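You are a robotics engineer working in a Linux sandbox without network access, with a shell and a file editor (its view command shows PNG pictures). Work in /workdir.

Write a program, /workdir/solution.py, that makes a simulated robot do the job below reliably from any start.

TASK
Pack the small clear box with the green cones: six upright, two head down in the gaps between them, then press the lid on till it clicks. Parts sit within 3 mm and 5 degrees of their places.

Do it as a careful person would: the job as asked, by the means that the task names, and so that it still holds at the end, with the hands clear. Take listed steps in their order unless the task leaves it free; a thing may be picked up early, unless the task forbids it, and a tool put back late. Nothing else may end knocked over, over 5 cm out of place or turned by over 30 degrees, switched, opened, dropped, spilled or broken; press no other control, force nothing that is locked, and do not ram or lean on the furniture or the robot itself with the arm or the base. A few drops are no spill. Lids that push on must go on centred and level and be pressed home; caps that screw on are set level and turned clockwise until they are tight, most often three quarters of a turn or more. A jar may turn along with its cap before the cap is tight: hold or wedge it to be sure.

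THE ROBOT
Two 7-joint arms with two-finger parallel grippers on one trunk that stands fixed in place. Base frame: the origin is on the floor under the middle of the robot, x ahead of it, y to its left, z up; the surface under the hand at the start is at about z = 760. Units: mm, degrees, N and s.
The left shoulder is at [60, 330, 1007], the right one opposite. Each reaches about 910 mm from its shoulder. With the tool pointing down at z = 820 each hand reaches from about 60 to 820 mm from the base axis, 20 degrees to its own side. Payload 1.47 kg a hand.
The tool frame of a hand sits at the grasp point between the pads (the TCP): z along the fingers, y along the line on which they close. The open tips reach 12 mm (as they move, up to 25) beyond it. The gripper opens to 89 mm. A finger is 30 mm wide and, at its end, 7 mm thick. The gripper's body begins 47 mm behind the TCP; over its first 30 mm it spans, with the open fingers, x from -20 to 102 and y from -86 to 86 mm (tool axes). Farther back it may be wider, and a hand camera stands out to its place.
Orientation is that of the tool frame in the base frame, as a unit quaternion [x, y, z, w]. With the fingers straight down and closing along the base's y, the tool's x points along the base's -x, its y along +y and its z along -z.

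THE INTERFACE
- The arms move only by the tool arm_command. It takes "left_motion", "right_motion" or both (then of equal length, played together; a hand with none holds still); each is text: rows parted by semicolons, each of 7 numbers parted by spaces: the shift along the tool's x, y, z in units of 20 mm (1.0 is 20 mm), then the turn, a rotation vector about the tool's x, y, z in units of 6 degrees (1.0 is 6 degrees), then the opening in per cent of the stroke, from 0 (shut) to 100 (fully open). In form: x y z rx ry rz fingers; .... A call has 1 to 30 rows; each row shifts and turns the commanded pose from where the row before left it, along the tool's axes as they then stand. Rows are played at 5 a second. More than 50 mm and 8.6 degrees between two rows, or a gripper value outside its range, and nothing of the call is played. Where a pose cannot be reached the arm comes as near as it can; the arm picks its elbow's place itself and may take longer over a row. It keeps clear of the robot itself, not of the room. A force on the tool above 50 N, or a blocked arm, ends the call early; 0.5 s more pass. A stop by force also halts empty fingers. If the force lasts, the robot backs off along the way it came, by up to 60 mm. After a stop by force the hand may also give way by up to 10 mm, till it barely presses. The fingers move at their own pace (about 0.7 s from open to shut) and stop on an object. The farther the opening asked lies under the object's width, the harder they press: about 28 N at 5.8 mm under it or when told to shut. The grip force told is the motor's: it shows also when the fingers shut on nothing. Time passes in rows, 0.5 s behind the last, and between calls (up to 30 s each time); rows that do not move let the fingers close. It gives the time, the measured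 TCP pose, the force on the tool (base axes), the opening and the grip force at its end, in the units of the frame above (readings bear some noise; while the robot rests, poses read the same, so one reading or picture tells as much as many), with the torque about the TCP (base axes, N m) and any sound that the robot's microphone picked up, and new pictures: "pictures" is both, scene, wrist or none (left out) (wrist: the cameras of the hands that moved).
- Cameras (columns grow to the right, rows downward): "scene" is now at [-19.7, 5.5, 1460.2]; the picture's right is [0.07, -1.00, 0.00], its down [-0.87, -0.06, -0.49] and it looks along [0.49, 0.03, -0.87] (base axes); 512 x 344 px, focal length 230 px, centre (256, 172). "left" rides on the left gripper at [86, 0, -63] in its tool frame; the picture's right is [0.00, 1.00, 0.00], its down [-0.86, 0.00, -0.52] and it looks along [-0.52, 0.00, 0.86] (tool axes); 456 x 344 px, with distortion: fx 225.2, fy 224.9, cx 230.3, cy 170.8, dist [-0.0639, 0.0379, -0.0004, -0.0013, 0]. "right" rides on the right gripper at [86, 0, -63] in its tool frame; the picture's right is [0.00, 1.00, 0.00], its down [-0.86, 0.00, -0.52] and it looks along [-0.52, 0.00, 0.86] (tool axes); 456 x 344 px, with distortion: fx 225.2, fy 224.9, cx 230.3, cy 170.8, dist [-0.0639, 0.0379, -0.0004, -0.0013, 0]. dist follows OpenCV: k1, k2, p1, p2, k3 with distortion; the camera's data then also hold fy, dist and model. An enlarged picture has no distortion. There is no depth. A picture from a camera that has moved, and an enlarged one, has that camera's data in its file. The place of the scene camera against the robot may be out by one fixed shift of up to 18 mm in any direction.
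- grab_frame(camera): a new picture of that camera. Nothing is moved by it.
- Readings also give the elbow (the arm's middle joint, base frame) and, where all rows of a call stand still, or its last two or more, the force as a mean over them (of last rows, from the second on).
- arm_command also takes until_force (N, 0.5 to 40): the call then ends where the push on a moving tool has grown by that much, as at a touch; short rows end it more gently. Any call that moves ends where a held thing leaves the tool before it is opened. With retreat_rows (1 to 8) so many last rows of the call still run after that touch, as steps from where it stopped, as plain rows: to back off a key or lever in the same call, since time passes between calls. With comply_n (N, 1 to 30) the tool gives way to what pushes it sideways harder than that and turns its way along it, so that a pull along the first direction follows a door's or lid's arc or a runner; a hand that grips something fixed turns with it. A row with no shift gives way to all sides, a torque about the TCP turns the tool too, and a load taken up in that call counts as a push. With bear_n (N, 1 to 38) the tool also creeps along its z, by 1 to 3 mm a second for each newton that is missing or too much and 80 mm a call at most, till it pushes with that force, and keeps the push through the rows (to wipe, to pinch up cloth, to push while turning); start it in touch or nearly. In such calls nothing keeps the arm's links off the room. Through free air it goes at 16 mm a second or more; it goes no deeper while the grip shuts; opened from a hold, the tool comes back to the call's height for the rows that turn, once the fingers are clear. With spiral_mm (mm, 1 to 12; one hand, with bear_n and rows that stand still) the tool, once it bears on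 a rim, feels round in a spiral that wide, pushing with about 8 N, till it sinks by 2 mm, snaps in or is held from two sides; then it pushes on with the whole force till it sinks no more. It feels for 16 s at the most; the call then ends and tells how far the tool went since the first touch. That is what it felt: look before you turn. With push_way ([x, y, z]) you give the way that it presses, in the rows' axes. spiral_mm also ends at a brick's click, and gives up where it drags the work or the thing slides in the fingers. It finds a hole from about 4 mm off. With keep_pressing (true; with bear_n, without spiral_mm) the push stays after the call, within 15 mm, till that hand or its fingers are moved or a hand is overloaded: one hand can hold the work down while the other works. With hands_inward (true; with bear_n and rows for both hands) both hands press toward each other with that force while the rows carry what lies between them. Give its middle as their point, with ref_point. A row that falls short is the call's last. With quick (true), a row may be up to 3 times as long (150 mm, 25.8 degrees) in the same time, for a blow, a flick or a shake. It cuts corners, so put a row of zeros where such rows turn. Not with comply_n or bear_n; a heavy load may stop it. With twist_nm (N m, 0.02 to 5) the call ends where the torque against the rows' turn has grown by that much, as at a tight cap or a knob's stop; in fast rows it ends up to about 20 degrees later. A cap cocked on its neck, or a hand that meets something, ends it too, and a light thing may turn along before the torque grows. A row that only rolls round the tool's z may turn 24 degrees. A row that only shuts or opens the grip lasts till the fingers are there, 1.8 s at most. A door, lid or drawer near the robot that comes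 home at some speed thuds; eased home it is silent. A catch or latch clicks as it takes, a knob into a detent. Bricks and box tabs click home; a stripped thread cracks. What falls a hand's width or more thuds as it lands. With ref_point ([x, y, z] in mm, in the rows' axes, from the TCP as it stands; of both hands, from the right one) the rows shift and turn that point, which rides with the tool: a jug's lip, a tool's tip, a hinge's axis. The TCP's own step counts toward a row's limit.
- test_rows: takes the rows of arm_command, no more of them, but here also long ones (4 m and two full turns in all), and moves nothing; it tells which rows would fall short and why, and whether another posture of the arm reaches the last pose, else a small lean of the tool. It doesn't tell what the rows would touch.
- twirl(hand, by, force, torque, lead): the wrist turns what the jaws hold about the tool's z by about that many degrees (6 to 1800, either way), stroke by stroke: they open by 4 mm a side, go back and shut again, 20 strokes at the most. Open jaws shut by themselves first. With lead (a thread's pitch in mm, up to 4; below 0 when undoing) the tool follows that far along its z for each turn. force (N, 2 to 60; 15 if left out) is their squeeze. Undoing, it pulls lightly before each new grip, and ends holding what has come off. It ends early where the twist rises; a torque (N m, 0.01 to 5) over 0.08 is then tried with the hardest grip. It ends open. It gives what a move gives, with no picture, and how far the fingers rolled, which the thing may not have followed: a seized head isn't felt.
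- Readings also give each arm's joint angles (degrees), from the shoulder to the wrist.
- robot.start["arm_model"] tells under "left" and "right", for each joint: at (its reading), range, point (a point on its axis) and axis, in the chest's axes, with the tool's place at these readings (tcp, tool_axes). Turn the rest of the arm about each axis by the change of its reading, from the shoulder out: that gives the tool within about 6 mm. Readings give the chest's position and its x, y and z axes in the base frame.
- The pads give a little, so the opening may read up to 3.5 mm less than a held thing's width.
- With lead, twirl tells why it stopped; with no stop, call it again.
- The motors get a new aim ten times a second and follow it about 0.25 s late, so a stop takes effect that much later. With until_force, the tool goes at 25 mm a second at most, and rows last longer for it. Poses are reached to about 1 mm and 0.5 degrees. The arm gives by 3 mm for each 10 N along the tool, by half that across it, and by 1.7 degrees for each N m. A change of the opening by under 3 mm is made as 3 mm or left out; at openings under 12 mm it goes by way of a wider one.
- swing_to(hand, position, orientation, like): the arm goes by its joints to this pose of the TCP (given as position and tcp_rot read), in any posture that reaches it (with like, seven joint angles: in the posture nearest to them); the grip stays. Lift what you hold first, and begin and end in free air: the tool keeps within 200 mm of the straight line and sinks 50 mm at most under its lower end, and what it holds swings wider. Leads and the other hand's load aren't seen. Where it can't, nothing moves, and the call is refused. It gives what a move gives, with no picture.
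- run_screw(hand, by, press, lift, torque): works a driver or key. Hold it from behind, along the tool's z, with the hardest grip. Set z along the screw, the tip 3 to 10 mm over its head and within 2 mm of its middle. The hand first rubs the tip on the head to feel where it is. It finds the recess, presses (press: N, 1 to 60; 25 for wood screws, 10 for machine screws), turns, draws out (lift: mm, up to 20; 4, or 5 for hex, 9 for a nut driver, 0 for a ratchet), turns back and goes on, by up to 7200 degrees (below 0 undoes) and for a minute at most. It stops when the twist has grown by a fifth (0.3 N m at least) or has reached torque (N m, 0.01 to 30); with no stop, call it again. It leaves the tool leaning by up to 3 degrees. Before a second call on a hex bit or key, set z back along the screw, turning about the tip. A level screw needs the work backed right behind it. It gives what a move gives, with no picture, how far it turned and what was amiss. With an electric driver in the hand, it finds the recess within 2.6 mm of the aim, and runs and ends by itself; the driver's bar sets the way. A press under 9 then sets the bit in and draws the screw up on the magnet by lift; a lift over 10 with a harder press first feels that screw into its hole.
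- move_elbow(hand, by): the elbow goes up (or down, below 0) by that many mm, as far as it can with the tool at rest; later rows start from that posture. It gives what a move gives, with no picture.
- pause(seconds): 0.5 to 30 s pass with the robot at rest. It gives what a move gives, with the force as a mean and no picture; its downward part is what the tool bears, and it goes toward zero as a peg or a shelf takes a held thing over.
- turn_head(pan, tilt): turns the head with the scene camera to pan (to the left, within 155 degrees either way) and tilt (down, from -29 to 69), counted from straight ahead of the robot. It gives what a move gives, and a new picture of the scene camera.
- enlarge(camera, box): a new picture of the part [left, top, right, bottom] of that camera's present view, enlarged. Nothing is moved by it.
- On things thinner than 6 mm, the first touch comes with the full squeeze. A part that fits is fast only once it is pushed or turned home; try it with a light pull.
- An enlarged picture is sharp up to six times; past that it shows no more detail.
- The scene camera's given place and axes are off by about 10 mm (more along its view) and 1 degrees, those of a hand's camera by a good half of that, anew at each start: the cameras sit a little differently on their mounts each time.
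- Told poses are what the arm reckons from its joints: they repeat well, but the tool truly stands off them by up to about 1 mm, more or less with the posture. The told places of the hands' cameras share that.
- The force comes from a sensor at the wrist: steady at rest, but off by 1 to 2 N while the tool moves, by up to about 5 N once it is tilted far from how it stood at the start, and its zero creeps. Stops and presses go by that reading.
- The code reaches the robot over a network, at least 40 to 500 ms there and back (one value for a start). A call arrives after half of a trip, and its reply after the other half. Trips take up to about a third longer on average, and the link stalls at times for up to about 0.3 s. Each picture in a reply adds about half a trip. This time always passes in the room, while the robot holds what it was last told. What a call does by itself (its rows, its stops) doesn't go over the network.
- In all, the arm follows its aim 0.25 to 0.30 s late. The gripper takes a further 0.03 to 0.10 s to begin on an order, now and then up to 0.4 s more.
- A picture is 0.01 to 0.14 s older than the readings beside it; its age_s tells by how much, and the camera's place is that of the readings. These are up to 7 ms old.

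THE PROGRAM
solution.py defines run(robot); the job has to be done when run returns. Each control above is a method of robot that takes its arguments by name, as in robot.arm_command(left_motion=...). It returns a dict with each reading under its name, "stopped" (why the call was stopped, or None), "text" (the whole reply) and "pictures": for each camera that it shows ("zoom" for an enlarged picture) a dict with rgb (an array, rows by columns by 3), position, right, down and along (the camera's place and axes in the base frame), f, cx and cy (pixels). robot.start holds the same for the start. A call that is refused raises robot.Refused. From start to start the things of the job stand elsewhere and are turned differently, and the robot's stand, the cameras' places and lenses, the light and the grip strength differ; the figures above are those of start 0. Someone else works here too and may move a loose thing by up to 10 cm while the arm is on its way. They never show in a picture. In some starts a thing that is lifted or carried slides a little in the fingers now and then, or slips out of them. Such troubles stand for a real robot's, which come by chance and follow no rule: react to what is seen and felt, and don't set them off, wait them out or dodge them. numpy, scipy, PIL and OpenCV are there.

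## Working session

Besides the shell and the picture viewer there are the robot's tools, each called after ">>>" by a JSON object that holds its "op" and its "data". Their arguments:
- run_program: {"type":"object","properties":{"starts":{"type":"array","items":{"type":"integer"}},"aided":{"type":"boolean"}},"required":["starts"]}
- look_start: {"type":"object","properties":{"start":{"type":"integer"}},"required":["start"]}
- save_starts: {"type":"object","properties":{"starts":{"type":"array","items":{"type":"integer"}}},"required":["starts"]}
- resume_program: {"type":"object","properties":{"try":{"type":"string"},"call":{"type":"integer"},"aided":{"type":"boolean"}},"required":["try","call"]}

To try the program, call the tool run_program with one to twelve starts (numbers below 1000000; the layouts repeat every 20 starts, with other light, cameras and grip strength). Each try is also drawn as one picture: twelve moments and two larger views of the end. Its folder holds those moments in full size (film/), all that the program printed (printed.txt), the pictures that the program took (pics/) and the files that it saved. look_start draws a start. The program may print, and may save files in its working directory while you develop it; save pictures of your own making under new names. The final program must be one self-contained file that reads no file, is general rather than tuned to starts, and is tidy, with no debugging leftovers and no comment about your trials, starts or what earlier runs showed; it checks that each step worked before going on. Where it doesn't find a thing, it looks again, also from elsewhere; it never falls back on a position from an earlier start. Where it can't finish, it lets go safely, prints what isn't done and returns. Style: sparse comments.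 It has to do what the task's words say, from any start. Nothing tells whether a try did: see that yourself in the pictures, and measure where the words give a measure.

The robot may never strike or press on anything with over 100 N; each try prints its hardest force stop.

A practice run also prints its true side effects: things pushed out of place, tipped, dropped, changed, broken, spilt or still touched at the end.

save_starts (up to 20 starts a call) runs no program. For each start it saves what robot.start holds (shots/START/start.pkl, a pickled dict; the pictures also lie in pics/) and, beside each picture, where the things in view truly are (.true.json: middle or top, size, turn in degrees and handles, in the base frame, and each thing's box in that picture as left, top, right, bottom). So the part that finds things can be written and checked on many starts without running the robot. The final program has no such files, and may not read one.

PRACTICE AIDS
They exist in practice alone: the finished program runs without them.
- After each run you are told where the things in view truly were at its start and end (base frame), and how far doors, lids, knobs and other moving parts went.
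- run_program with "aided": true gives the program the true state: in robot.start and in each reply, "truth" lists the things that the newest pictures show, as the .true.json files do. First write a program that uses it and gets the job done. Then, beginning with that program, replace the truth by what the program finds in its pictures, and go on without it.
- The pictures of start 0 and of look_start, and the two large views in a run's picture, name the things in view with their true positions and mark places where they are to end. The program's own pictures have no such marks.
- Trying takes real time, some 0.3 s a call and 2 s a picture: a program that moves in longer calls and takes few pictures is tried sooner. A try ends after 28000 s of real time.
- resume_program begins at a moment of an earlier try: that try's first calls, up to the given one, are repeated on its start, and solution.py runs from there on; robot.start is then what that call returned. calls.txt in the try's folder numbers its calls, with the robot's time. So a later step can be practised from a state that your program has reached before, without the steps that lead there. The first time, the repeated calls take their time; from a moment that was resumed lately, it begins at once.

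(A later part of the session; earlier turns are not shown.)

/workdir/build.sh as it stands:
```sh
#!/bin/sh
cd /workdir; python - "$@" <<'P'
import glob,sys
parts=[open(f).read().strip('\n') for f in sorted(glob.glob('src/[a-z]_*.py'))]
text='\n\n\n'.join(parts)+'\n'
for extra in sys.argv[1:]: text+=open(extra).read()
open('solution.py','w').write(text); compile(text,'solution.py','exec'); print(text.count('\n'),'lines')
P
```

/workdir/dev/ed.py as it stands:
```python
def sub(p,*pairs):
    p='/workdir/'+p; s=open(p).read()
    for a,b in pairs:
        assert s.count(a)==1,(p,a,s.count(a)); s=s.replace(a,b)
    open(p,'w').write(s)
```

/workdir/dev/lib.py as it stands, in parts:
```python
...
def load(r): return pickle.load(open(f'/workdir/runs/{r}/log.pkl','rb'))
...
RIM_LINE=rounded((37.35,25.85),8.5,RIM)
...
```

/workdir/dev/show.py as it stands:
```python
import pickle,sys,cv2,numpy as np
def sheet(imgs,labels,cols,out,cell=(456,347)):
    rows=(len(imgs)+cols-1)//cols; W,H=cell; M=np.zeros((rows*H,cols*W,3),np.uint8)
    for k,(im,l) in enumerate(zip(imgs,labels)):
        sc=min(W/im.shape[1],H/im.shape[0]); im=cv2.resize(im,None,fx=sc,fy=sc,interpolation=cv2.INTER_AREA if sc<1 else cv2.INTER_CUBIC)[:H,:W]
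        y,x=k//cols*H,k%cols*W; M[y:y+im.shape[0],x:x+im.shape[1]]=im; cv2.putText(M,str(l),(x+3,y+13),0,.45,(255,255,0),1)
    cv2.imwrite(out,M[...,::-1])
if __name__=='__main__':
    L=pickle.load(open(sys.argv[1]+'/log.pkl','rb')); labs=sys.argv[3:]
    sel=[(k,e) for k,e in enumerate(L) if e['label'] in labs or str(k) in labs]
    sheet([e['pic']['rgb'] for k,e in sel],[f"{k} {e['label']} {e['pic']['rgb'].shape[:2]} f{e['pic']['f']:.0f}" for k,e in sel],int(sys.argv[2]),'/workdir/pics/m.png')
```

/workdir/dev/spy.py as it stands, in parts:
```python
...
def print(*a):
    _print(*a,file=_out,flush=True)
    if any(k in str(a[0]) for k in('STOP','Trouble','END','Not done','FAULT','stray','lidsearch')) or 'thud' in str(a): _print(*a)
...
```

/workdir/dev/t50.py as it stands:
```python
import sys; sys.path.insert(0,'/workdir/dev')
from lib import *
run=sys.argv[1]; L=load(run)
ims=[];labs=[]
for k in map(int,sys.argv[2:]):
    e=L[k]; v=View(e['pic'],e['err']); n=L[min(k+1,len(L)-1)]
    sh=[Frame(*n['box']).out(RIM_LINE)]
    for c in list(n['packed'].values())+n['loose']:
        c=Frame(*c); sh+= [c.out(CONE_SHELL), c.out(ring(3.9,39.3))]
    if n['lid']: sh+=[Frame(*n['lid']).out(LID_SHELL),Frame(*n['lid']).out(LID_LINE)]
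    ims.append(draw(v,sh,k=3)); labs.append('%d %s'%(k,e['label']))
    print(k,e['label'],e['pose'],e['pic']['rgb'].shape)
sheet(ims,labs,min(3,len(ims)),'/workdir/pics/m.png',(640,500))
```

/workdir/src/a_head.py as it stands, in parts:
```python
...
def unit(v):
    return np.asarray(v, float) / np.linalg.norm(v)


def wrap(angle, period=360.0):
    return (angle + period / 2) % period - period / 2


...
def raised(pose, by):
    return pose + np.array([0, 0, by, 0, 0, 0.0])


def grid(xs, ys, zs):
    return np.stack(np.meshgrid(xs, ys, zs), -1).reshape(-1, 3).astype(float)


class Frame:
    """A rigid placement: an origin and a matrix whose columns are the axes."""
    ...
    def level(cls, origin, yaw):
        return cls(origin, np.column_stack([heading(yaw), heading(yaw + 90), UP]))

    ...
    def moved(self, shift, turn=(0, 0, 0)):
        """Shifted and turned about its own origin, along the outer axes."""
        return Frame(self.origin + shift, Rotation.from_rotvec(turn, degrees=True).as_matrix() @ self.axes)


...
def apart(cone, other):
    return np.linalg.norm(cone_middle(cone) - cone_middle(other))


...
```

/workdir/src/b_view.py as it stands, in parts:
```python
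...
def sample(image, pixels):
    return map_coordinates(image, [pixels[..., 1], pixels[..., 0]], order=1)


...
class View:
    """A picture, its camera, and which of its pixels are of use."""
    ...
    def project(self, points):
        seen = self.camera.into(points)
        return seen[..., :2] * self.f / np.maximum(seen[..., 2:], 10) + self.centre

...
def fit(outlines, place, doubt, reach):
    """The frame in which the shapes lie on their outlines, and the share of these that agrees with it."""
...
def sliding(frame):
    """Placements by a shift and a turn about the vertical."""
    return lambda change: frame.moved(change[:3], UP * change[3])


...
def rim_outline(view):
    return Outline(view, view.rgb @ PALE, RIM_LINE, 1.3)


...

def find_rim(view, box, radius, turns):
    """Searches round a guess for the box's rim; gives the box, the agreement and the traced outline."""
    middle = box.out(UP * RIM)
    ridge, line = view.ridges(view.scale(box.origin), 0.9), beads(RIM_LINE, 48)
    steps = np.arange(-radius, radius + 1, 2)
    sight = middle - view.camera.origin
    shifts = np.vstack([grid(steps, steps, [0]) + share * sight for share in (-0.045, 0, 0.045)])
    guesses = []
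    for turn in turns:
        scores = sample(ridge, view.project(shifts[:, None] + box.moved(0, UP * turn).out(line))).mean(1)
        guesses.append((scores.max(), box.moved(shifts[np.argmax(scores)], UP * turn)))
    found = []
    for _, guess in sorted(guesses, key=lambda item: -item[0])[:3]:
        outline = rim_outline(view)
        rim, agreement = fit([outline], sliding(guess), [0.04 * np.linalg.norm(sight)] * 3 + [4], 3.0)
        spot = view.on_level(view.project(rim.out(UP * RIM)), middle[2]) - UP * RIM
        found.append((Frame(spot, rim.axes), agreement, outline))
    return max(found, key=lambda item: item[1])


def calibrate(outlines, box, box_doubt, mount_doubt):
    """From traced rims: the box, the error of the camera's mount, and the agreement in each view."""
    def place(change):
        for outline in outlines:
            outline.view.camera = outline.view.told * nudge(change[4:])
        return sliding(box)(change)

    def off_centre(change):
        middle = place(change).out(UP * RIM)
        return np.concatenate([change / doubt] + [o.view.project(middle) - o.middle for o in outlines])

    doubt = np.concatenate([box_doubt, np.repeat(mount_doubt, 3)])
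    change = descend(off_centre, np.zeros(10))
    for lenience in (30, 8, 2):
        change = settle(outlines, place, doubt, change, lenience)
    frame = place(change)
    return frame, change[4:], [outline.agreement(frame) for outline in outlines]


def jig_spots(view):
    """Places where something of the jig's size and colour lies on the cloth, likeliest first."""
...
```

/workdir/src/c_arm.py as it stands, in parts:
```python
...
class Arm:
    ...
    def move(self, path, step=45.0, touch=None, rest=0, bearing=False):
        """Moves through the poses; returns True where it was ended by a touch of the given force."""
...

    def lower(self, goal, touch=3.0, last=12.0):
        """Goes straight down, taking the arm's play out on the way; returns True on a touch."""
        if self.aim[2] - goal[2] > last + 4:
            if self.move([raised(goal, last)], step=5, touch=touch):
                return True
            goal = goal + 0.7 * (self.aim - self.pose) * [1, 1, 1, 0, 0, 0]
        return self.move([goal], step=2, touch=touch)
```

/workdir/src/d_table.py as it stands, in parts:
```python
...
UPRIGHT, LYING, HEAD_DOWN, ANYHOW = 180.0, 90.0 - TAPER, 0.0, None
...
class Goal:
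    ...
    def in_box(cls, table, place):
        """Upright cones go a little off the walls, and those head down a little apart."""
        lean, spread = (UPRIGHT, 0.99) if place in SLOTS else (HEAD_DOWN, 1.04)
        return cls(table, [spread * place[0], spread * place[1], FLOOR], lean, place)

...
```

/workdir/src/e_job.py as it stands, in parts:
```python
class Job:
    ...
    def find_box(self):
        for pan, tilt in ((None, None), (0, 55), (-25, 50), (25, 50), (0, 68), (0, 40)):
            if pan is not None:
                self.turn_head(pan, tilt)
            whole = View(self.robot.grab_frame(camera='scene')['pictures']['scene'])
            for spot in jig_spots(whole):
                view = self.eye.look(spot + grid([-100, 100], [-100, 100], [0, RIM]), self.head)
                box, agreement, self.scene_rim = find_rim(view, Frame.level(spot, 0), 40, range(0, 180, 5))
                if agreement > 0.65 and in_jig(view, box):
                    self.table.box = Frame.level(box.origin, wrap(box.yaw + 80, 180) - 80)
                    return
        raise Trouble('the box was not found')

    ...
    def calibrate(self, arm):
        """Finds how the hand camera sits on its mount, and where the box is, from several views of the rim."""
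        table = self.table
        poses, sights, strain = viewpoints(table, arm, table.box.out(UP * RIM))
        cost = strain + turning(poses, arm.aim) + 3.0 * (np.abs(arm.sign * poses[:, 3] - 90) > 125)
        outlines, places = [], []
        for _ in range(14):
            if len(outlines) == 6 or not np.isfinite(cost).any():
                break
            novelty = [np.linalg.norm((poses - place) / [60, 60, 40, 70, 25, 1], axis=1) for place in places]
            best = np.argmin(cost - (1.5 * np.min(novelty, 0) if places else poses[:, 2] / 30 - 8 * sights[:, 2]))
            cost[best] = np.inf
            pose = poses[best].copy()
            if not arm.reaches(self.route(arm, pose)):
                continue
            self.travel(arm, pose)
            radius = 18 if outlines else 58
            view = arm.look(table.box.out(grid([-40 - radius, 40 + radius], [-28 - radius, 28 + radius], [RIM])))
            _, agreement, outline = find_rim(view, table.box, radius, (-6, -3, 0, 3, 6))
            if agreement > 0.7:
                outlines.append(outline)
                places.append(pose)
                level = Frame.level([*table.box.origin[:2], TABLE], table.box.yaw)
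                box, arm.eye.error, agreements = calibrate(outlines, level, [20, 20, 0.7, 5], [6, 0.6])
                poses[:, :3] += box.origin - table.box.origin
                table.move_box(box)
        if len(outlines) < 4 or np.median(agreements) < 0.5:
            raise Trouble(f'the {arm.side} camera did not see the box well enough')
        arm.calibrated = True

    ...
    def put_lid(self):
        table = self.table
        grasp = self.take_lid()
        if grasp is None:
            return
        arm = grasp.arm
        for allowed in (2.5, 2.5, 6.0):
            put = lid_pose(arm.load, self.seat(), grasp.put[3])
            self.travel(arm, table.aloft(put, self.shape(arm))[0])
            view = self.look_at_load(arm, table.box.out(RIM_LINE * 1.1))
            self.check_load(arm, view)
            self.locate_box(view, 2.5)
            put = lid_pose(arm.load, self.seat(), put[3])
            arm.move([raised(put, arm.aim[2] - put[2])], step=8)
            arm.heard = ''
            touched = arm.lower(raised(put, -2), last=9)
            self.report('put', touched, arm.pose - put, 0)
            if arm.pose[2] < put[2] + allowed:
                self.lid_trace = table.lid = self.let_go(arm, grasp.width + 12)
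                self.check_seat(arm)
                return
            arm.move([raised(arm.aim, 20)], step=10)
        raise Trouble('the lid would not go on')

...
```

View /workdir/pics/m.png

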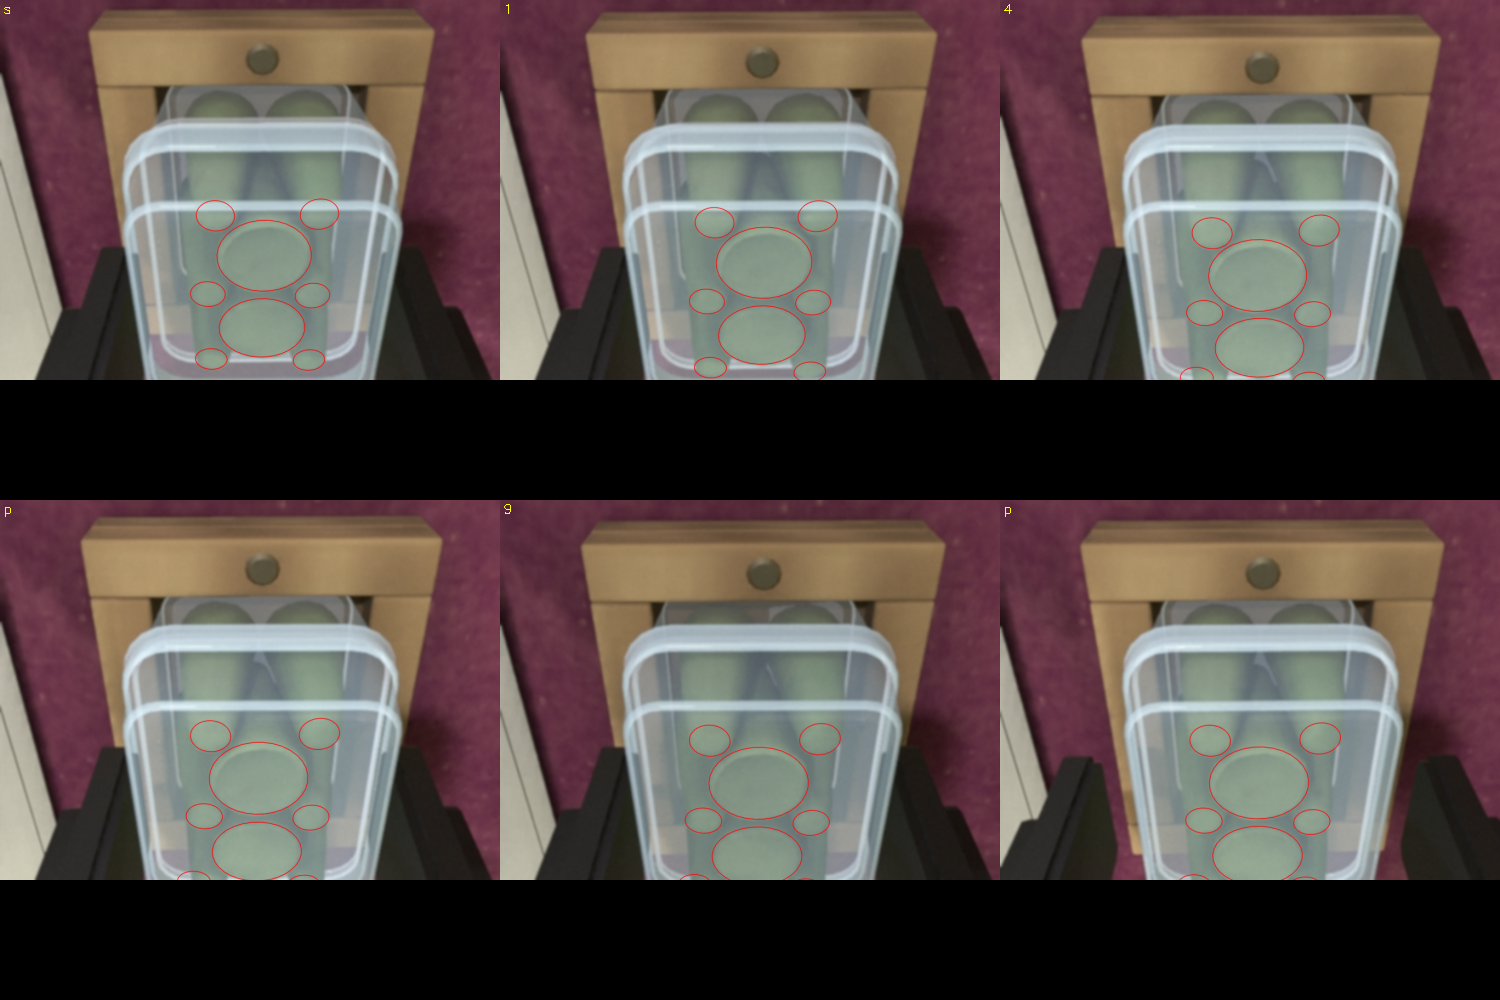

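```bash
cd /workdir && python - <<'P'
import sys; sys.path.insert(0,'dev')
from ed import sub
sub('src/c_arm.py',
("def lower(self, goal, touch=3.0, last=12.0):","def lower(self, goal, touch=3.0, last=12.0, step=2.0):"),
("return self.move([goal], step=2, touch=touch)","return self.move([goal], step=step, touch=touch)"))
sub('src/e_job.py',("arm.lower(raised(put, -2), last=9)","arm.lower(raised(put, -2), last=9, step=0.35)"))
sub('src/d_table.py',
('''        """Upright cones go a little off the walls, and those head down a little apart."""
        lean, spread = (UPRIGHT, 0.99) if place in SLOTS else (HEAD_DOWN, 1.04)''',
'''        """Upright cones go a little close together, so that they guide those head down."""
        lean, spread = (UPRIGHT, 0.975) if place in SLOTS else (HEAD_DOWN, 1.0)'''))
P
./build.sh dev/spy.py
```

```text
1821 lines
```

>>> {"op": "run_program", "data": {"starts": [18,100,101,102,103,106], "aided": true}}

```text
start 18: the program ran to its end; ended at 321 s after 226 calls; force stops 0; side effects: none; picture: runs/025_start18/film.png
truly, at the start (base frame, mm): green incense cone middle [320.0, 9.0, 780.0], turned 94.0 degrees; green incense cone middle [256.0, 75.0, 780.0], turned 148.0 degrees; green incense cone middle [341.0, 95.0, 780.0], turned -173.0 degrees; green incense cone middle [365.0, 164.0, 780.0], turned -157.0 degrees; green incense cone middle [465.0, 92.0, 780.0], turned -136.0 degrees; green incense cone middle [458.0, 161.0, 780.0], turned -90.0 degrees; green incense cone middle [292.0, -115.0, 767.0], turned 99.0 degrees; green incense cone middle [345.0, -124.0, 767.0], turned 79.0 degrees; raised clear lid middle [453.0, -153.0, 770.0], turned -99.0 degrees; small clear box middle [412.0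, 2.0, 783.0], turned -89.0 degrees; packing leaflet middle [603.0, 10.0, 893.0], turned -89.0 degrees
truly, at the end (base frame, mm): green incense cone middle [425.0, -20.0, 790.0], turned 94.0 degrees; green incense cone middle [400.0, 1.0, 790.0], turned 148.0 degrees; green incense cone middle [423.0, 25.0, 790.0], turned -173.0 degrees; green incense cone middle [401.0, 25.0, 790.0], turned -156.0 degrees; green incense cone middle [425.0, 2.0, 790.0], turned -61.0 degrees; green incense cone middle [401.0, -21.0, 790.0], turned -60.0 degrees; green incense cone middle [414.0, -9.0, 790.0], turned 46.0 degrees; green incense cone middle [412.0, 15.0, 790.0], turned 46.0 degrees; raised clear lid middle [412.0, 2.0, 803.0], turned -89.0 degrees
END off [1.4 0.9 0.2 0.9 1.5 0.2 1.9 1.5] tilt [0, 0, 0, 0, 0, 0, 180, 180] lid [(803, 0)] mine [1.  1.4 0.9 0.6 0.7 1.3 0.8 1.4]

start 100: the program ran to its end; ended at 319 s after 223 calls; force stops 0; side effects: none; picture: runs/025_start100/film.png
truly, at the start (base frame, mm): green incense cone middle [338.0, 59.0, 780.0], turned 80.0 degrees; green incense cone middle [283.0, 211.0, 780.0], turned 132.0 degrees; green incense cone middle [353.0, 136.0, 780.0], turned -178.0 degrees; green incense cone middle [279.0, 84.0, 780.0], turned 171.0 degrees; green incense cone middle [310.0, 148.0, 780.0], turned -135.0 degrees; green incense cone middle [358.0, 200.0, 780.0], turned -91.0 degrees; green incense cone middle [312.0, -63.0, 767.0], turned 105.0 degrees; green incense cone middle [366.0, -66.0, 767.0], turned 85.0 degrees; raised clear lid middle [443.0, -81.0, 770.0], turned -88.0 degrees; packing leaflet middle [582.0, 86.0, 893.0], turned -83.0 degrees; small clear box middle [419.0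, 66.0, 783.0], turned -83.0 degrees; short incense cone middle [788.0, -275.0, 824.0], turned 68.0 degrees; short incense cone middle [768.0, -318.0, 819.0], turned 94.0 degrees
truly, at the end (base frame, mm): green incense cone middle [433.0, 44.0, 790.0], turned 80.0 degrees; green incense cone middle [407.0, 63.0, 790.0], turned 132.0 degrees; green incense cone middle [430.0, 65.0, 790.0], turned -104.0 degrees; green incense cone middle [411.0, 41.0, 790.0], turned 171.0 degrees; green incense cone middle [428.0, 89.0, 790.0], turned -136.0 degrees; green incense cone middle [406.0, 85.0, 790.0], turned -90.0 degrees; green incense cone middle [420.0, 53.0, 790.0], turned 52.0 degrees; green incense cone middle [418.0, 78.0, 790.0], turned 51.0 degrees; raised clear lid middle [419.0, 65.0, 803.0], turned -83.0 degrees; small clear box middle [419.0, 65.0, 783.0], turned -83.0 degrees
END off [0.5 0.8 1.5 0.7 0.5 1.9 0.7 1.6] tilt [0, 0, 0, 0, 0, 0, 180, 180] lid [(803, 0)] mine [0.8 1.7 0.7 0.4 1.3 1.  1.4 1. ]

start 101: the program ran to its end; ended at 347 s after 224 calls; force stops 0; side effects: none; picture: runs/025_start101/film.png
truly, at the start (base frame, mm): green incense cone middle [426.0, 41.0, 780.0], turned 175.0 degrees; green incense cone middle [391.0, 71.0, 780.0], turned 163.0 degrees; green incense cone middle [443.0, -25.0, 780.0], turned -171.0 degrees; green incense cone middle [393.0, -15.0, 780.0], turned -113.0 degrees; green incense cone middle [501.0, 138.0, 780.0], turned -86.0 degrees; green incense cone middle [473.0, 17.0, 780.0], turned -45.0 degrees; green incense cone middle [602.0, -100.0, 767.0], turned 154.0 degrees; green incense cone middle [639.0, -61.0, 767.0], turned 134.0 degrees; raised clear lid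 middle [706.0, 1.0, 770.0], turned -28.0 degrees; packing leaflet middle [668.0, 211.0, 893.0], turned -36.0 degrees; small clear box middle [574.0, 65.0, 783.0], turned -34.0 degrees
truly, at the end (base frame, mm): green incense cone middle [561.0, 87.0, 790.0], turned 175.0 degrees; green incense cone middle [548.0, 69.0, 790.0], turned 164.0 degrees; green incense cone middle [587.0, 44.0, 790.0], turned -97.0 degrees; green incense cone middle [567.0, 57.0, 790.0], turned -112.0 degrees; green incense cone middle [599.0, 63.0, 790.0], turned -65.0 degrees; green incense cone middle [580.0, 74.0, 790.0], turned 46.0 degrees; green incense cone middle [582.0, 58.0, 790.0], turned 71.0 degrees; green incense cone middle [562.0, 72.0, 790.0], turned 12.0 degrees; raised clear lid middle [573.0, 65.0, 803.0], turned -34.0 degrees
END off [0.7 0.8 2.  1.6 1.4 0.8 0.8 1.6] tilt [0, 0, 0, 0, 0, 0, 180, 180] lid [(803, 0)] mine [0.8 1.1 0.1 0.8 0.8 0.7 1.9 1.6]

start 102: the program ran to its end; ended at 324 s after 224 calls; force stops 0; side effects: none; picture: runs/025_start102/film.png
truly, at the start (base frame, mm): green incense cone middle [265.0, 161.0, 780.0], turned 70.0 degrees; green incense cone middle [255.0, 204.0, 780.0], turned 150.0 degrees; green incense cone middle [310.0, 108.0, 780.0], turned 180.0 degrees; green incense cone middle [291.0, 242.0, 780.0], turned -164.0 degrees; green incense cone middle [337.0, 200.0, 780.0], turned -111.0 degrees; green incense cone middle [409.0, 207.0, 780.0], turned -66.0 degrees; green incense cone middle [316.0, -45.0, 767.0], turned 107.0 degrees; green incense cone middle [370.0, -47.0, 767.0], turned 87.0 degrees; raised clear lid middle [457.0, -95.0, 770.0], turned -67.0 degrees; packing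 leaflet middle [581.0, 112.0, 893.0], turned -81.0 degrees; small clear box middle [419.0, 87.0, 783.0], turned -81.0 degrees; short incense cone middle [756.0, -265.0, 817.0], turned 114.0 degrees; short incense cone middle [778.0, -287.0, 819.0], turned 96.0 degrees; short incense cone middle [797.0, -243.0, 824.0], turned 70.0 degrees; short incense cone middle [794.0, -258.0, 811.0], turned 119.0 degrees; short incense cone middle [820.0, -234.0, 807.0], turned 67.0 degrees
truly, at the end (base frame, mm): green incense cone middle [413.0, 63.0, 790.0], turned 70.0 degrees; green incense cone middle [409.0, 85.0, 790.0], turned 151.0 degrees; green incense cone middle [434.0, 66.0, 790.0], turned 180.0 degrees; green incense cone middle [406.0, 108.0, 790.0], turned -165.0 degrees; green incense cone middle [427.0, 111.0, 790.0], turned -111.0 degrees; green incense cone middle [431.0, 90.0, 790.0], turned 9.0 degrees; green incense cone middle [421.0, 76.0, 790.0], turned 55.0 degrees; green incense cone middle [417.0, 98.0, 790.0], turned 55.0 degrees; raised clear lid middle [420.0, 87.0, 803.0], turned -81.0 degrees; small clear box middle [420.0, 87.0, 783.0], turned -81.0 degrees; packing leaflet middle [581.0, 112.0, 893.0], turned -81.0 degrees
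END off [0.9 0.4 1.  1.  0.9 1.3 0.9 1.3] tilt [0, 0, 0, 0, 0, 0, 180, 180] lid [(803, 0)] mine [0.5 0.8 0.5 1.6 0.9 1.  1.6 0.3]

start 103: the program ran to its end; ended at 647 s after 416 calls; force stops 0; side effects: none; picture: runs/025_start103/film.png
truly, at the start (base frame, mm): green incense cone middle [244.0, 132.0, 780.0], turned 123.0 degrees; green incense cone middle [251.0, 207.0, 780.0], turned 133.0 degrees; green incense cone middle [304.0, 76.0, 780.0], turned 137.0 degrees; green incense cone middle [300.0, 140.0, 780.0], turned -142.0 degrees; green incense cone middle [430.0, 144.0, 780.0], turned -102.0 degrees; green incense cone middle [369.0, 206.0, 780.0], turned -99.0 degrees; green incense cone middle [297.0, -86.0, 767.0], turned 103.0 degrees; green incense cone middle [351.0, -91.0, 767.0], turned 83.0 degrees; raised clear lid middle [429.0, -130.0, 770.0], turned -59.0 degrees; packing leaflet middle [573.0, 51.0, 893.0], turned -85.0 degrees; small clear box middle [410.0, 38.0, 783.0], turned -85.0 degrees
truly, at the end (base frame, mm): green incense cone middle [396.0, 60.0, 790.0], turned 123.0 degrees; green incense cone middle [397.0, 38.0, 790.0], turned 132.0 degrees; green incense cone middle [420.0, 39.0, 790.0], turned 137.0 degrees; green incense cone middle [418.0, 62.0, 790.0], turned -143.0 degrees; green incense cone middle [422.0, 17.0, 790.0], turned -117.0 degrees; green incense cone middle [400.0, 14.0, 790.0], turned -129.0 degrees; green incense cone middle [408.0, 27.0, 790.0], turned 53.0 degrees; green incense cone middle [407.0, 48.0, 790.0], turned 48.0 degrees; raised clear lid middle [409.0, 38.0, 803.0], turned -85.0 degrees
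Trouble: the left camera did not see the box well enough
Trouble: the left camera did not see the box well enough
Trouble: the left camera did not see the box well enough
Trouble: the left camera did not see the box well enough
END off [0.5 1.1 0.5 0.5 1.  0.5 2.1 1.8] tilt [0, 0, 0, 0, 0, 0, 180, 180] lid [(803, 0)] mine [0.5 0.4 0.6 1.5 0.6 0.6 1.4 0.5]

start 106: the program ran to its end; ended at 340 s after 229 calls; force stops 0; side effects: none; picture: runs/025_start106/film.png
truly, at the start (base frame, mm): green incense cone middle [562.0, 42.0, 780.0], turned 110.0 degrees; green incense cone middle [582.0, 172.0, 780.0], turned 100.0 degrees; green incense cone middle [586.0, 86.0, 780.0], turned 151.0 degrees; green incense cone middle [537.0, 134.0, 780.0], turned -167.0 degrees; green incense cone middle [689.0, 115.0, 780.0], turned -116.0 degrees; green incense cone middle [669.0, 184.0, 780.0], turned -85.0 degrees; green incense cone middle [526.0, -76.0, 767.0], turned 87.0 degrees; green incense cone middle [576.0, -96.0, 767.0], turned 67.0 degrees; raised clear lid middle [659.0, -133.0, 770.0], turned -94.0 degrees; small clear box middle [667.0, 14.0, 783.0], turned -101.0 degrees
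truly, at the end (base frame, mm): green incense cone middle [682.0, 33.0, 790.0], turned 111.0 degrees; green incense cone middle [656.0, 15.0, 790.0], turned 100.0 degrees; green incense cone middle [678.0, 11.0, 790.0], turned 152.0 degrees; green incense cone middle [660.0, 38.0, 790.0], turned -167.0 degrees; green incense cone middle [673.0, -11.0, 790.0], turned -131.0 degrees; green incense cone middle [652.0, -6.0, 790.0], turned -55.0 degrees; green incense cone middle [664.0, 2.0, 790.0], turned 35.0 degrees; green incense cone middle [668.0, 24.0, 790.0], turned 34.0 degrees; raised clear lid middle [667.0, 14.0, 803.0], turned -101.0 degrees
END off [1.5 1.2 0.9 0.8 0.9 0.8 1.1 1.8] tilt [0, 0, 0, 0, 0, 0, 180, 180] lid [(803, 0)] mine [1.5 1.  1.3 0.6 0.1 0.7 1.5 0.5]
```

```bash
cd /workdir && head -8 runs/025_start103/report.txt | cut -c1-200; tail -1 runs/025_start103/report.txt; python - <<'P'
import sys; sys.path.insert(0,'/workdir/dev')
from lib import *
L=load('025_start103')
for k,e in enumerate(L[:70]):
    if k<20 or e['label']!='calibrate': print(k,e['label'],None if e['box'] is None else (e['box'][0],round(Frame(*e['box']).yaw,1)),e['pose'])
P
python dev/t50.py 025_start103 1 2 3 4 5 6
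```

```text
Trouble: the left camera did not see the box well enough
Trouble: the left camera did not see the box well enough
Trouble: the left camera did not see the box well enough
Trouble: the left camera did not see the box well enough
[224 339s p76] move [-104.1   29.7   20. ] tilt 0 -> [22.4 11.2  9.5] 180.0 left [19.1  0. ] [4.1 0. ] w 10.6/23.6 cost 0.1
[232 358s p78] load w10.4/28N moved [ 0.3 -0.2 -0. ] lean -0.3 ag 0.73 truth-est [ 1.1 -0.1 -1.2] tilt 1 est 0
[234 362s p79] load w10.4/28N moved [-0.1 -0.  -0. ] lean 0.2 ag 0.73 truth-est [ 1.5  0.2 -1. ] tilt 1 est 1
[237 367s p79] put False [ 0.  -0.5  0.1 -0.2  0.1 -0.1] fall 0.0 pose left [3.9 0.2]
errors [-4.7  2.  18.3 -0.2 -0.1  0.5] [array([-0.6,  4.4, 22.1,  0.1, -0.4,  0.3]), array([0., 0., 0., 0., 0., 0.])] gap 65.0 real 660s
0 find_box None None
1 find_box None None
2 measure_leaflet (array([416.65,  32.47, 760.  ]), np.float64(-85.3)) None
3 calibrate (array([416.65,  32.47, 760.  ]), np.float64(-85.3)) [441.5   50.8  912.2   34.46 -15.    -0.28]
4 calibrate (array([401.59,  32.58, 759.9 ]), np.float64(-85.4)) [329.   -18.7  865.1  215.   -25.     0.25]
5 calibrate (array([401.59,  32.58, 759.9 ]), np.float64(-85.4)) [343.7   28.4  901.9    4.94  30.15  -0.26]
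6 calibrate (array([404.96,  32.76, 760.27]), np.float64(-85.4)) [316.3   24.6  864.9  184.69 -24.85  -0.02]
7 calibrate (array([404.96,  32.76, 760.27]), np.float64(-85.4)) [343.2  -11.2  879.7  214.64 -15.06  -0.  ]
8 calibrate (array([407.51,  36.2 , 764.69]), np.float64(-84.6)) [356.1  108.6  869.1  124.96 -25.23   0.15]
9 calibrate (array([408.54,  40.17, 759.25]), np.float64(-80.2)) [416.5   46.6  865.8   34.6   14.93   0.04]
10 calibrate (array([408.54,  40.17, 759.25]), np.float64(-80.2)) [418.5   41.9  865.6    4.37  15.2    0.23]
11 calibrate (array([408.54,  40.17, 759.25]), np.float64(-80.2)) [406.3   50.   865.2   94.69  15.04  -0.21]
12 calibrate (array([408.54,  40.17, 759.25]), np.float64(-80.2)) [411.7   49.   865.1   64.78  15.14   0.06]
13 calibrate (array([408.54,  40.17, 759.25]), np.float64(-80.2)) [429.9   42.9  863.     4.61   5.03  -0.43]
14 calibrate (array([408.54,  40.17, 759.25]), np.float64(-80.2)) [450.4   44.3  851.3    4.75 -15.07   0.05]
15 calibrate (array([408.43,  41.03, 758.79]), np.float64(-76.6)) [402.    49.2  864.7  124.6   14.7   -0.07]
16 calibrate (array([408.43,  41.03, 758.79]), np.float64(-76.6)) [408.9   33.1  865.    95.07  30.27  -0.11]
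17 find_box (array([408.43,  41.03, 758.79]), np.float64(-76.6)) None
18 find_box (array([408.43,  41.03, 758.79]), np.float64(-76.6)) None
19 measure_leaflet (array([416.66,  32.47, 760.  ]), np.float64(-85.3)) None
34 find_box (array([440.39,  20.1 , 760.5 ]), np.float64(-85.7)) None
35 find_box (array([440.39,  20.1 , 760.5 ]), np.float64(-85.7)) None
36 measure_leaflet (array([416.66,  32.47, 760.  ]), np.float64(-85.3)) None
46 find_box (array([407.01,  37.24, 760.62]), np.float64(-85.6)) None
47 find_box (array([407.01,  37.24, 760.62]), np.float64(-85.6)) None
48 measure_leaflet (array([416.65,  32.47, 760.  ]), np.float64(-85.3)) None
61 find_box (array([408.83,  39.3 , 761.15]), np.float64(-85.2)) None
62 find_box (array([408.83,  39.3 , 761.15]), np.float64(-85.2)) None
63 measure_leaflet (array([416.65,  32.47, 760.  ]), np.float64(-85.3)) None
1 find_box None (344, 512, 3)
2 measure_leaflet None (344, 512, 3)
3 calibrate [441.5   50.8  912.2   34.46 -15.    -0.28] (347, 456, 3)
4 calibrate [329.   -18.7  865.1  215.   -25.     0.25] (347, 456, 3)
5 calibrate [343.7   28.4  901.9    4.94  30.15  -0.26] (347, 456, 3)
6 calibrate [316.3   24.6  864.9  184.69 -24.85  -0.02] (347, 456, 3)
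```

View /workdir/pics/m.png

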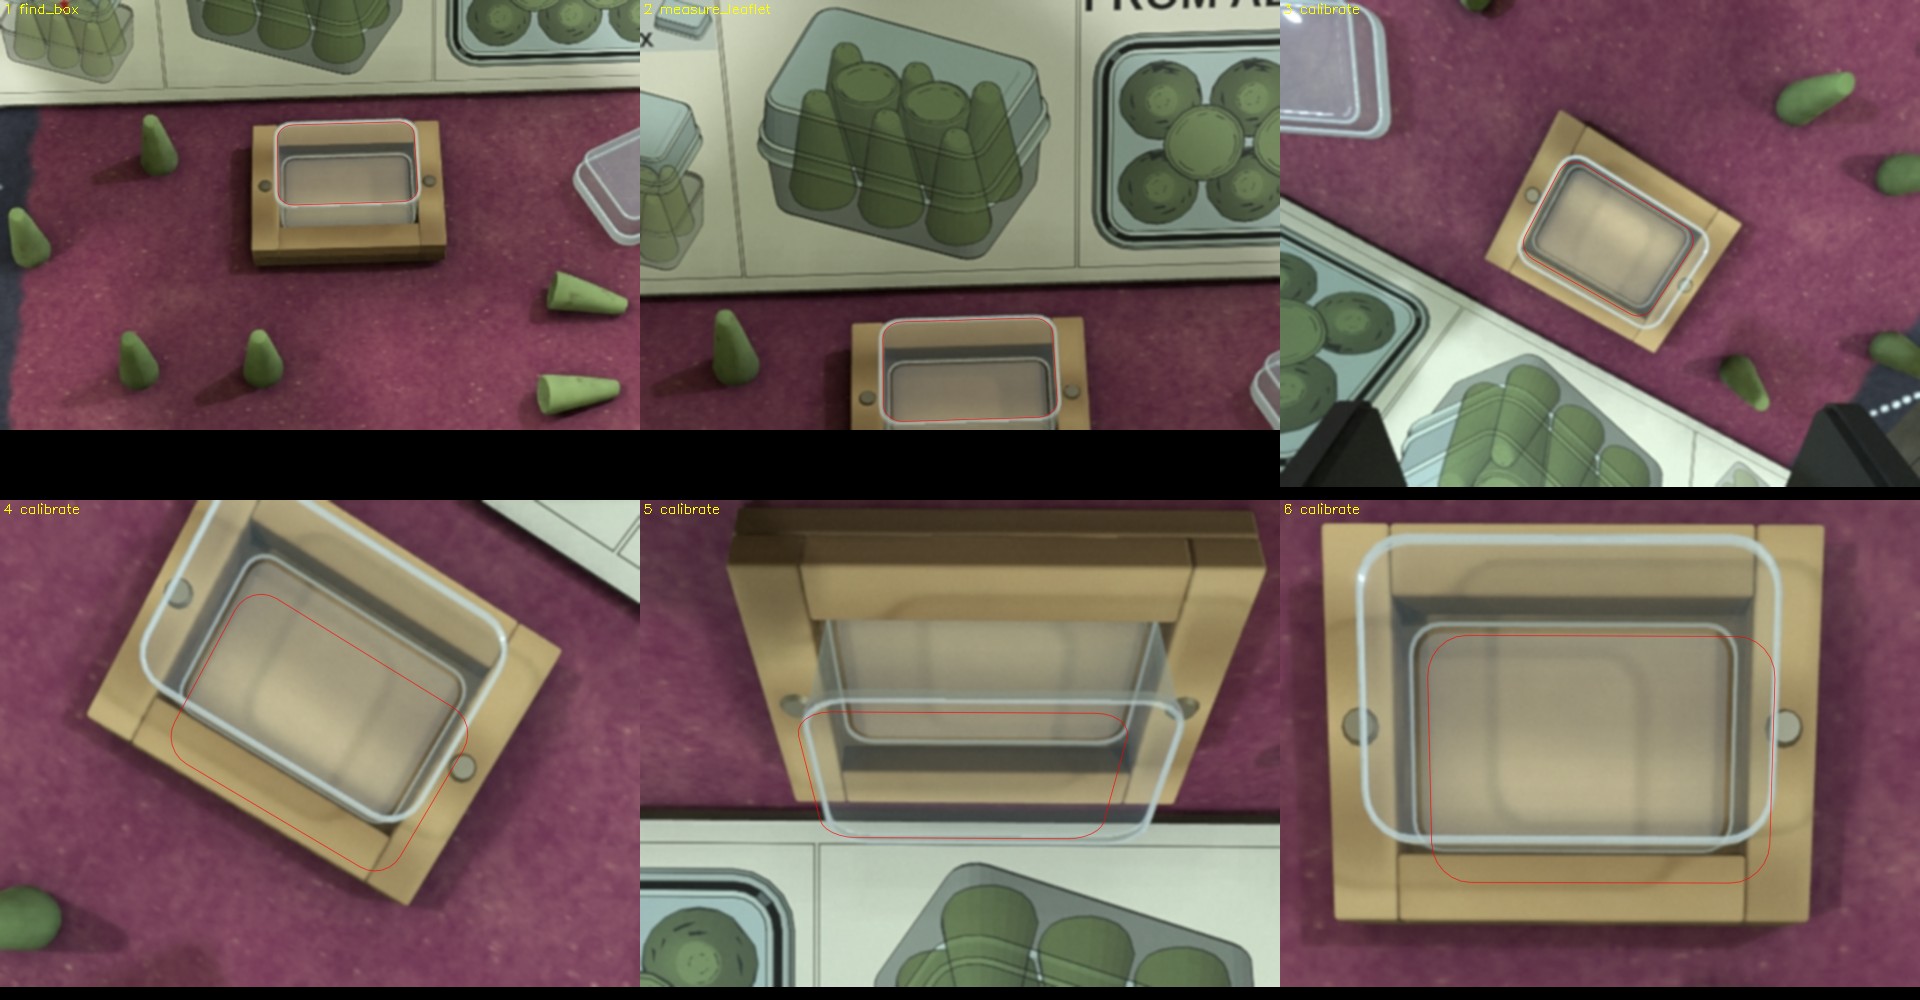

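```bash
cd /workdir && grep -h errors runs/02*/report.txt runs/015*/report.txt | cut -c1-170; python - <<'P'
import sys; sys.path.insert(0,'dev')
from ed import sub
sub('src/b_view.py',
('''def find_rim(view, box, radius, turns):
    """Searches round a guess for the box's rim; gives the box, the agreement and the traced outline."""
''','''def find_rim(view, box, radius, depth, turns):
    """Searches round a guess for the box's rim; gives the box, the agreement and the traced outline."""
'''),
('''    shifts = np.vstack([grid(steps, steps, [0]) + share * sight for share in (-0.045, 0, 0.045)])
    guesses = []
    for turn in turns:
        scores = sample(ridge, view.project(shifts[:, None] + box.moved(0, UP * turn).out(line))).mean(1)
        guesses.append((scores.max(), box.moved(shifts[np.argmax(scores)], UP * turn)))
    found = []
    for _, guess in sorted(guesses, key=lambda item: -item[0])[:3]:
        outline = rim_outline(view)
        rim, agreement = fit([outline], sliding(guess), [0.04 * np.linalg.norm(sight)] * 3 + [4], 3.0)
''','''    stride = 0.04 * np.linalg.norm(sight)
    guesses = []
    for farther in np.linspace(-depth, depth, 2 * int(np.ceil(depth / stride)) + 1):
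        shifts = grid(steps, steps, [0]) + farther * unit(sight)
        for turn in turns:
            scores = sample(ridge, view.project(shifts[:, None] + box.moved(0, UP * turn).out(line))).mean(1)
            guesses.append((scores.max(), box.moved(shifts[np.argmax(scores)], UP * turn)))
    found = []
    for _, guess in sorted(guesses, key=lambda item: -item[0])[:5]:
        outline = rim_outline(view)
        rim, agreement = fit([outline], sliding(guess), [stride] * 3 + [4], 3.0)
'''),
("    return max(found, key=lambda item: item[1])\n\n\ndef calibrate","    return max(found, key=lambda item: item[1] * item[2].scale)\n\n\ndef calibrate"),
("np.repeat(mount_doubt, 3)])","np.repeat(mount_doubt, 3) * [1, 1, 2, 1, 1, 1]])"))
sub('src/e_job.py',
("Frame.level(spot, 0), 40, range(0, 180, 5))","Frame.level(spot, 0), 40, 50, range(0, 180, 5))"),
("            radius = 18 if outlines else 58\n","            radius, depth = (20, 8) if outlines else (58, 32)\n"),
("table.box, radius, (-6, -3, 0, 3, 6))","table.box, radius, depth, (-6, -3, 0, 3, 6))"),
("        outlines, places = [], []\n","        outlines, places, arm.eye.error = [], [], np.zeros(6)\n"))
P
cat > dev/t63.py <<'P'
import sys; sys.path.insert(0,'/workdir/dev')
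from lib import *
from multiprocessing import Pool
def one(run):
    L=load(run); ks=[k for k,e in enumerate(L) if e['label']=='calibrate']; last=[e for e in L if e['label']=='take_cone'][0]
    err=last['err']; box=Frame(*last['box']); e=L[ks[0]]; out=[]; rng=np.random.default_rng(1); t=time.time()
    ref=View(e['pic'],err).project(box.out(RIM_LINE))
    for dz in (-34,-22,-10,10,22,34):
        v=View(e['pic'],err+[*rng.normal(size=2)*6,dz,0,0,0]); b,a,o=find_rim(v,box.moved([*rng.normal(size=2)*12,0],UP*rng.normal()*2),58,32,(-6,-3,0,3,6))
        sides=ConvexHull(ref).equations; miss=np.median(np.abs(np.max(o.pixels@sides[:,:2].T+sides[:,2],1)))
        out.append('%.2f/%.1f'%(a,miss))
    t=(time.time()-t)/6; e=L[1]; t2=time.time(); spot=jig_spots(View(L[0]['pic']))[0]; b,a,o=find_rim(View(e['pic']),Frame.level(spot,0),40,50,range(0,180,5))
    return run+' '+' '.join(out)+' %.1fs | scene %.2f %s %.1f %.1fs'%(t,a,b.origin-box.origin,wrap(b.yaw-box.yaw,180),time.time()-t2)
if __name__=='__main__':
    runs=[os.path.basename(d) for g in sys.argv[1:] for d in sorted(glob.glob('/workdir/runs/'+g))]
    print('\n'.join(Pool(2).map(one,runs,1)))
P
OMP_NUM_THREADS=1 python dev/t63.py '025*' '022*' '020*'
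```

```text
errors [14.7  9.6 27.6 -0.5 -0.  -0.1] [array([ 4.1, -6.2,  4.3,  0.4, -0. , -0.3]), array([0., 0., 0., 0., 0., 0.])] gap 67.0 real 493s
errors [  9.3  19.9 -11.9  -0.5   0.3  -0.5] [array([ 5.5,  0.5,  1.5, -0. ,  0.3, -0. ]), array([0., 0., 0., 0., 0., 0.])] gap 67.0 real 519s
errors [-4.8 14.9 16.7  1.2 -0.3  0.5] [array([-4. ,  4.5, -0.8,  0.6,  0.2, -0.2]), array([ 0.5,  3.1,  9.4,  0.4,  0.2, -0.4])] gap 79.0 real 740s
errors [-3.5  2.9 -3.6  0.2  0.3 -0. ] [array([ 1. , -1.4,  6.8,  0.6,  0.2, -0.7]), array([0., 0., 0., 0., 0., 0.])] gap 65.0 real 458s
errors [-1.9  4.8  8.9 -0.8  0.6  0.9] [array([-0.5, -3. , -4.2,  0.3, -0.8,  0.6]), array([0., 0., 0., 0., 0., 0.])] gap 65.0 real 693s
errors [ 0.7  1.   9.  -0.1  0.1 -0.5] [array([-6.3,  3.1,  2. ,  0.8,  0. , -0.1]), array([ 0.4,  3.6,  1.7, -0.2,  0.1, -0.3])] gap 93.0 real 1755s
errors [10.2  8.7 22.3  0.4 -0.6 -1.1] [array([-0.8, -3.3, -0.3,  0.3,  0.3, -1.3]), array([ 5.2, -0.1,  4.3,  0.5, -0.5, -0.3])] gap 66.0 real 875s
errors [-0.1  3.4 -0.6 -0.2  0.5  0. ] [array([-4.5,  6.9, -6.4,  0.2,  0.7,  0.7]), array([  5.7,  -5.7, -11.5,  -0.6,  -0.2,  -0.3])] gap 65.0 real 500s
errors [-1.7 -5.4 14.4  0.3 -0.2  0.3] [array([ 0.7, -3.5,  6.2, -0.5, -0.4,  0.4]), array([0., 0., 0., 0., 0., 0.])] gap 65.0 real 361s
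errors [-12.3   0.6 -10.7   0.7  -0.5   0.1] [array([ 0.6, -1.7,  3.5, -0.6,  0.2,  0.2]), array([0., 0., 0., 0., 0., 0.])] gap 75.0 real 367s
errors [-4.3  9.   6.   0.7 -0.4 -0.2] [array([ 2.3,  1.6,  0.8,  0.3, -0.1, -0.4]), array([0., 0., 0., 0., 0., 0.])] gap 65.0 real 364s
errors [-4.7  2.  18.3 -0.2 -0.1  0.5] [array([-0.6,  4.4, 22.1,  0.1, -0.4,  0.3]), array([0., 0., 0., 0., 0., 0.])] gap 65.0 real 660s
errors [-0.4  7.3  8.6  0.7 -0.1 -0.1] [array([-1.9,  6.6, -5.2, -0.2,  0.2,  0.3]), array([0., 0., 0., 0., 0., 0.])] gap 66.0 real 369s
errors [ 0.4  2.2  9.8 -0.   0.1 -0.3] [array([-5.9,  2.7,  2.2,  0.7, -0.2,  0.1]), array([0., 0., 0., 0., 0., 0.])] gap 93.0 real 354s
errors [ 4.3 12.1 12.1  0.7 -1.2  0.6] [array([ 4.8,  1.7, -2. ,  0.3,  0.2,  0.1]), array([0., 0., 0., 0., 0., 0.])] gap 88.0 real 398s
errors [12.  14.4 29.8 -0.2  0.1 -0.1] [array([ 4.7, -5.6,  4.7,  0.6, -0.2, -0.4]), array([0., 0., 0., 0., 0., 0.])] gap 67.0 real 385s
errors [-1.8 14.6  4.4  0.3 -0.3 -0.4] [array([-1.9,  4.5, -0.5,  0.2,  0.4, -0.6]), array([0., 0., 0., 0., 0., 0.])] gap 75.0 real 449s
errors [-3.   1.4 20.9  0.8  0.4  0.5] [array([ 1.6,  2.8,  1.4, -0.4,  0.3, -0.3]), array([0., 0., 0., 0., 0., 0.])] gap 68.0 real 424s
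errors [ 6.   2.  15.8 -0.7 -0.2  0.6] [array([ 3.8,  1.9,  2.9, -0.1, -0.1, -0.9]), array([0., 0., 0., 0., 0., 0.])] gap 66.0 real 458s
errors [-2.5  4.1 19.3 -0.5  0.1 -0.9] [array([ 3.6, -0.7, -5.1, -0.7,  0.2,  0.4]), array([0., 0., 0., 0., 0., 0.])] gap 65.0 real 405s
errors [ 1.2 13.3  7.3  0.2 -1.1  0.7] [array([-3.3,  2.3, -5.8,  0.1,  0.2, -0.1]), array([0., 0., 0., 0., 0., 0.])] gap 66.0 real 452s
errors [  2.3  19.1 -11.5  -0.5   0.8  -0.4] [array([ 5.5,  0.5,  1.4, -0. ,  0.3,  0.1]), array([0., 0., 0., 0., 0., 0.])] gap 66.0 real 399s
errors [-4.9 14.1 16.2  1.2 -0.3  0.4] [array([-4.6,  4.7, -0.8,  0.6,  0.4, -0.3]), array([0., 0., 0., 0., 0., 0.])] gap 79.0 real 321s
errors [-10.7  10.4 -20.8  -0.9  -0.7   0.7] [array([-2.7,  0.9, -1.4, -0. , -0.3, -0. ]), array([0., 0., 0., 0., 0., 0.])] gap 67.0 real 382s
errors [-3.7  3.9 -3.3  0.3  0.3  0.1] [array([ 1. , -1.4,  6.7,  0.5,  0.2, -0.5]), array([0., 0., 0., 0., 0., 0.])] gap 65.0 real 219s
errors [-6.5  2.2 15.5  0.8  0.1 -0.4] [array([ 1.9, -7.5,  2.8,  0.5,  0.5, -0.1]), array([0., 0., 0., 0., 0., 0.])] gap 89.0 real 338s
025_start100 1.00/0.2 1.00/0.2 1.00/0.2 1.00/0.2 1.00/0.2 1.00/0.2 0.7s | scene 1.00 [-9.88 -4.38  0.5 ] 0.4 1.0s
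025_start101 1.00/0.2 1.00/0.2 1.00/0.2 1.00/0.2 1.00/0.2 1.00/0.2 0.7s | scene 1.00 [-14.52 -20.64   0.32] -0.3 1.0s
025_start102 1.00/0.2 1.00/0.2 1.00/0.2 1.00/0.2 1.00/0.2 1.00/0.2 0.7s | scene 1.00 [  0.59 -10.19   0.75] -0.3 1.0s
025_start103 1.00/0.2 1.00/0.2 1.00/0.2 1.00/0.2 1.00/0.2 1.00/0.2 0.8s | scene 1.00 [ 6.84 -5.56  0.58] 0.7 1.0s
025_start106 1.00/0.1 1.00/0.1 1.00/0.1 1.00/0.1 1.00/0.1 1.00/0.1 0.7s | scene 1.00 [-4.84 -2.68  0.39] -0.0 1.0s
025_start18 1.00/0.2 1.00/0.2 1.00/0.1 0.84/14.1 0.83/14.1 0.84/14.1 0.6s | scene 1.00 [3.71 0.92 0.78] -0.4 0.9s
022_start17 1.00/0.4 1.00/0.4 1.00/0.4 1.00/0.4 1.00/0.4 1.00/0.4 0.7s | scene 1.00 [19.24  8.39  1.9 ] 1.0 1.0s
022_start18 1.00/0.2 1.00/0.2 1.00/0.2 0.82/14.3 0.82/14.3 0.82/14.3 0.7s | scene 1.00 [3.74 1.09 0.43] -0.6 1.1s
022_start19 1.00/0.1 1.00/0.1 1.00/0.1 1.00/0.1 1.00/0.1 1.00/0.1 0.8s | scene 1.00 [6.77 2.02 1.51] -1.6 1.0s
022_start23 1.00/0.1 1.00/0.1 1.00/0.1 1.00/0.1 1.00/0.1 1.00/0.1 0.6s | scene 1.00 [7.7  6.02 0.38] -0.0 1.0s
020_start11 1.00/0.1 1.00/0.1 1.00/0.1 1.00/0.1 1.00/0.1 1.00/0.1 0.8s | scene 1.00 [28.78 17.21  0.27] -0.1 1.0s
020_start4 1.00/0.2 1.00/0.2 1.00/0.2 1.00/0.2 1.00/0.2 1.00/0.2 0.6s | scene 1.00 [30.72 20.92  0.96] -0.5 1.0s
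020_start5 1.00/0.1 1.00/0.1 1.00/0.1 1.00/0.1 1.00/0.0 1.00/0.1 0.7s | scene 1.00 [-3.92 -9.16  1.03] 0.9 1.0s
020_start7 1.00/0.3 1.00/0.3 1.00/0.3 1.00/0.3 1.00/0.3 1.00/0.3 0.7s | scene 1.00 [-0.85  0.02  0.86] -0.0 0.9s
```

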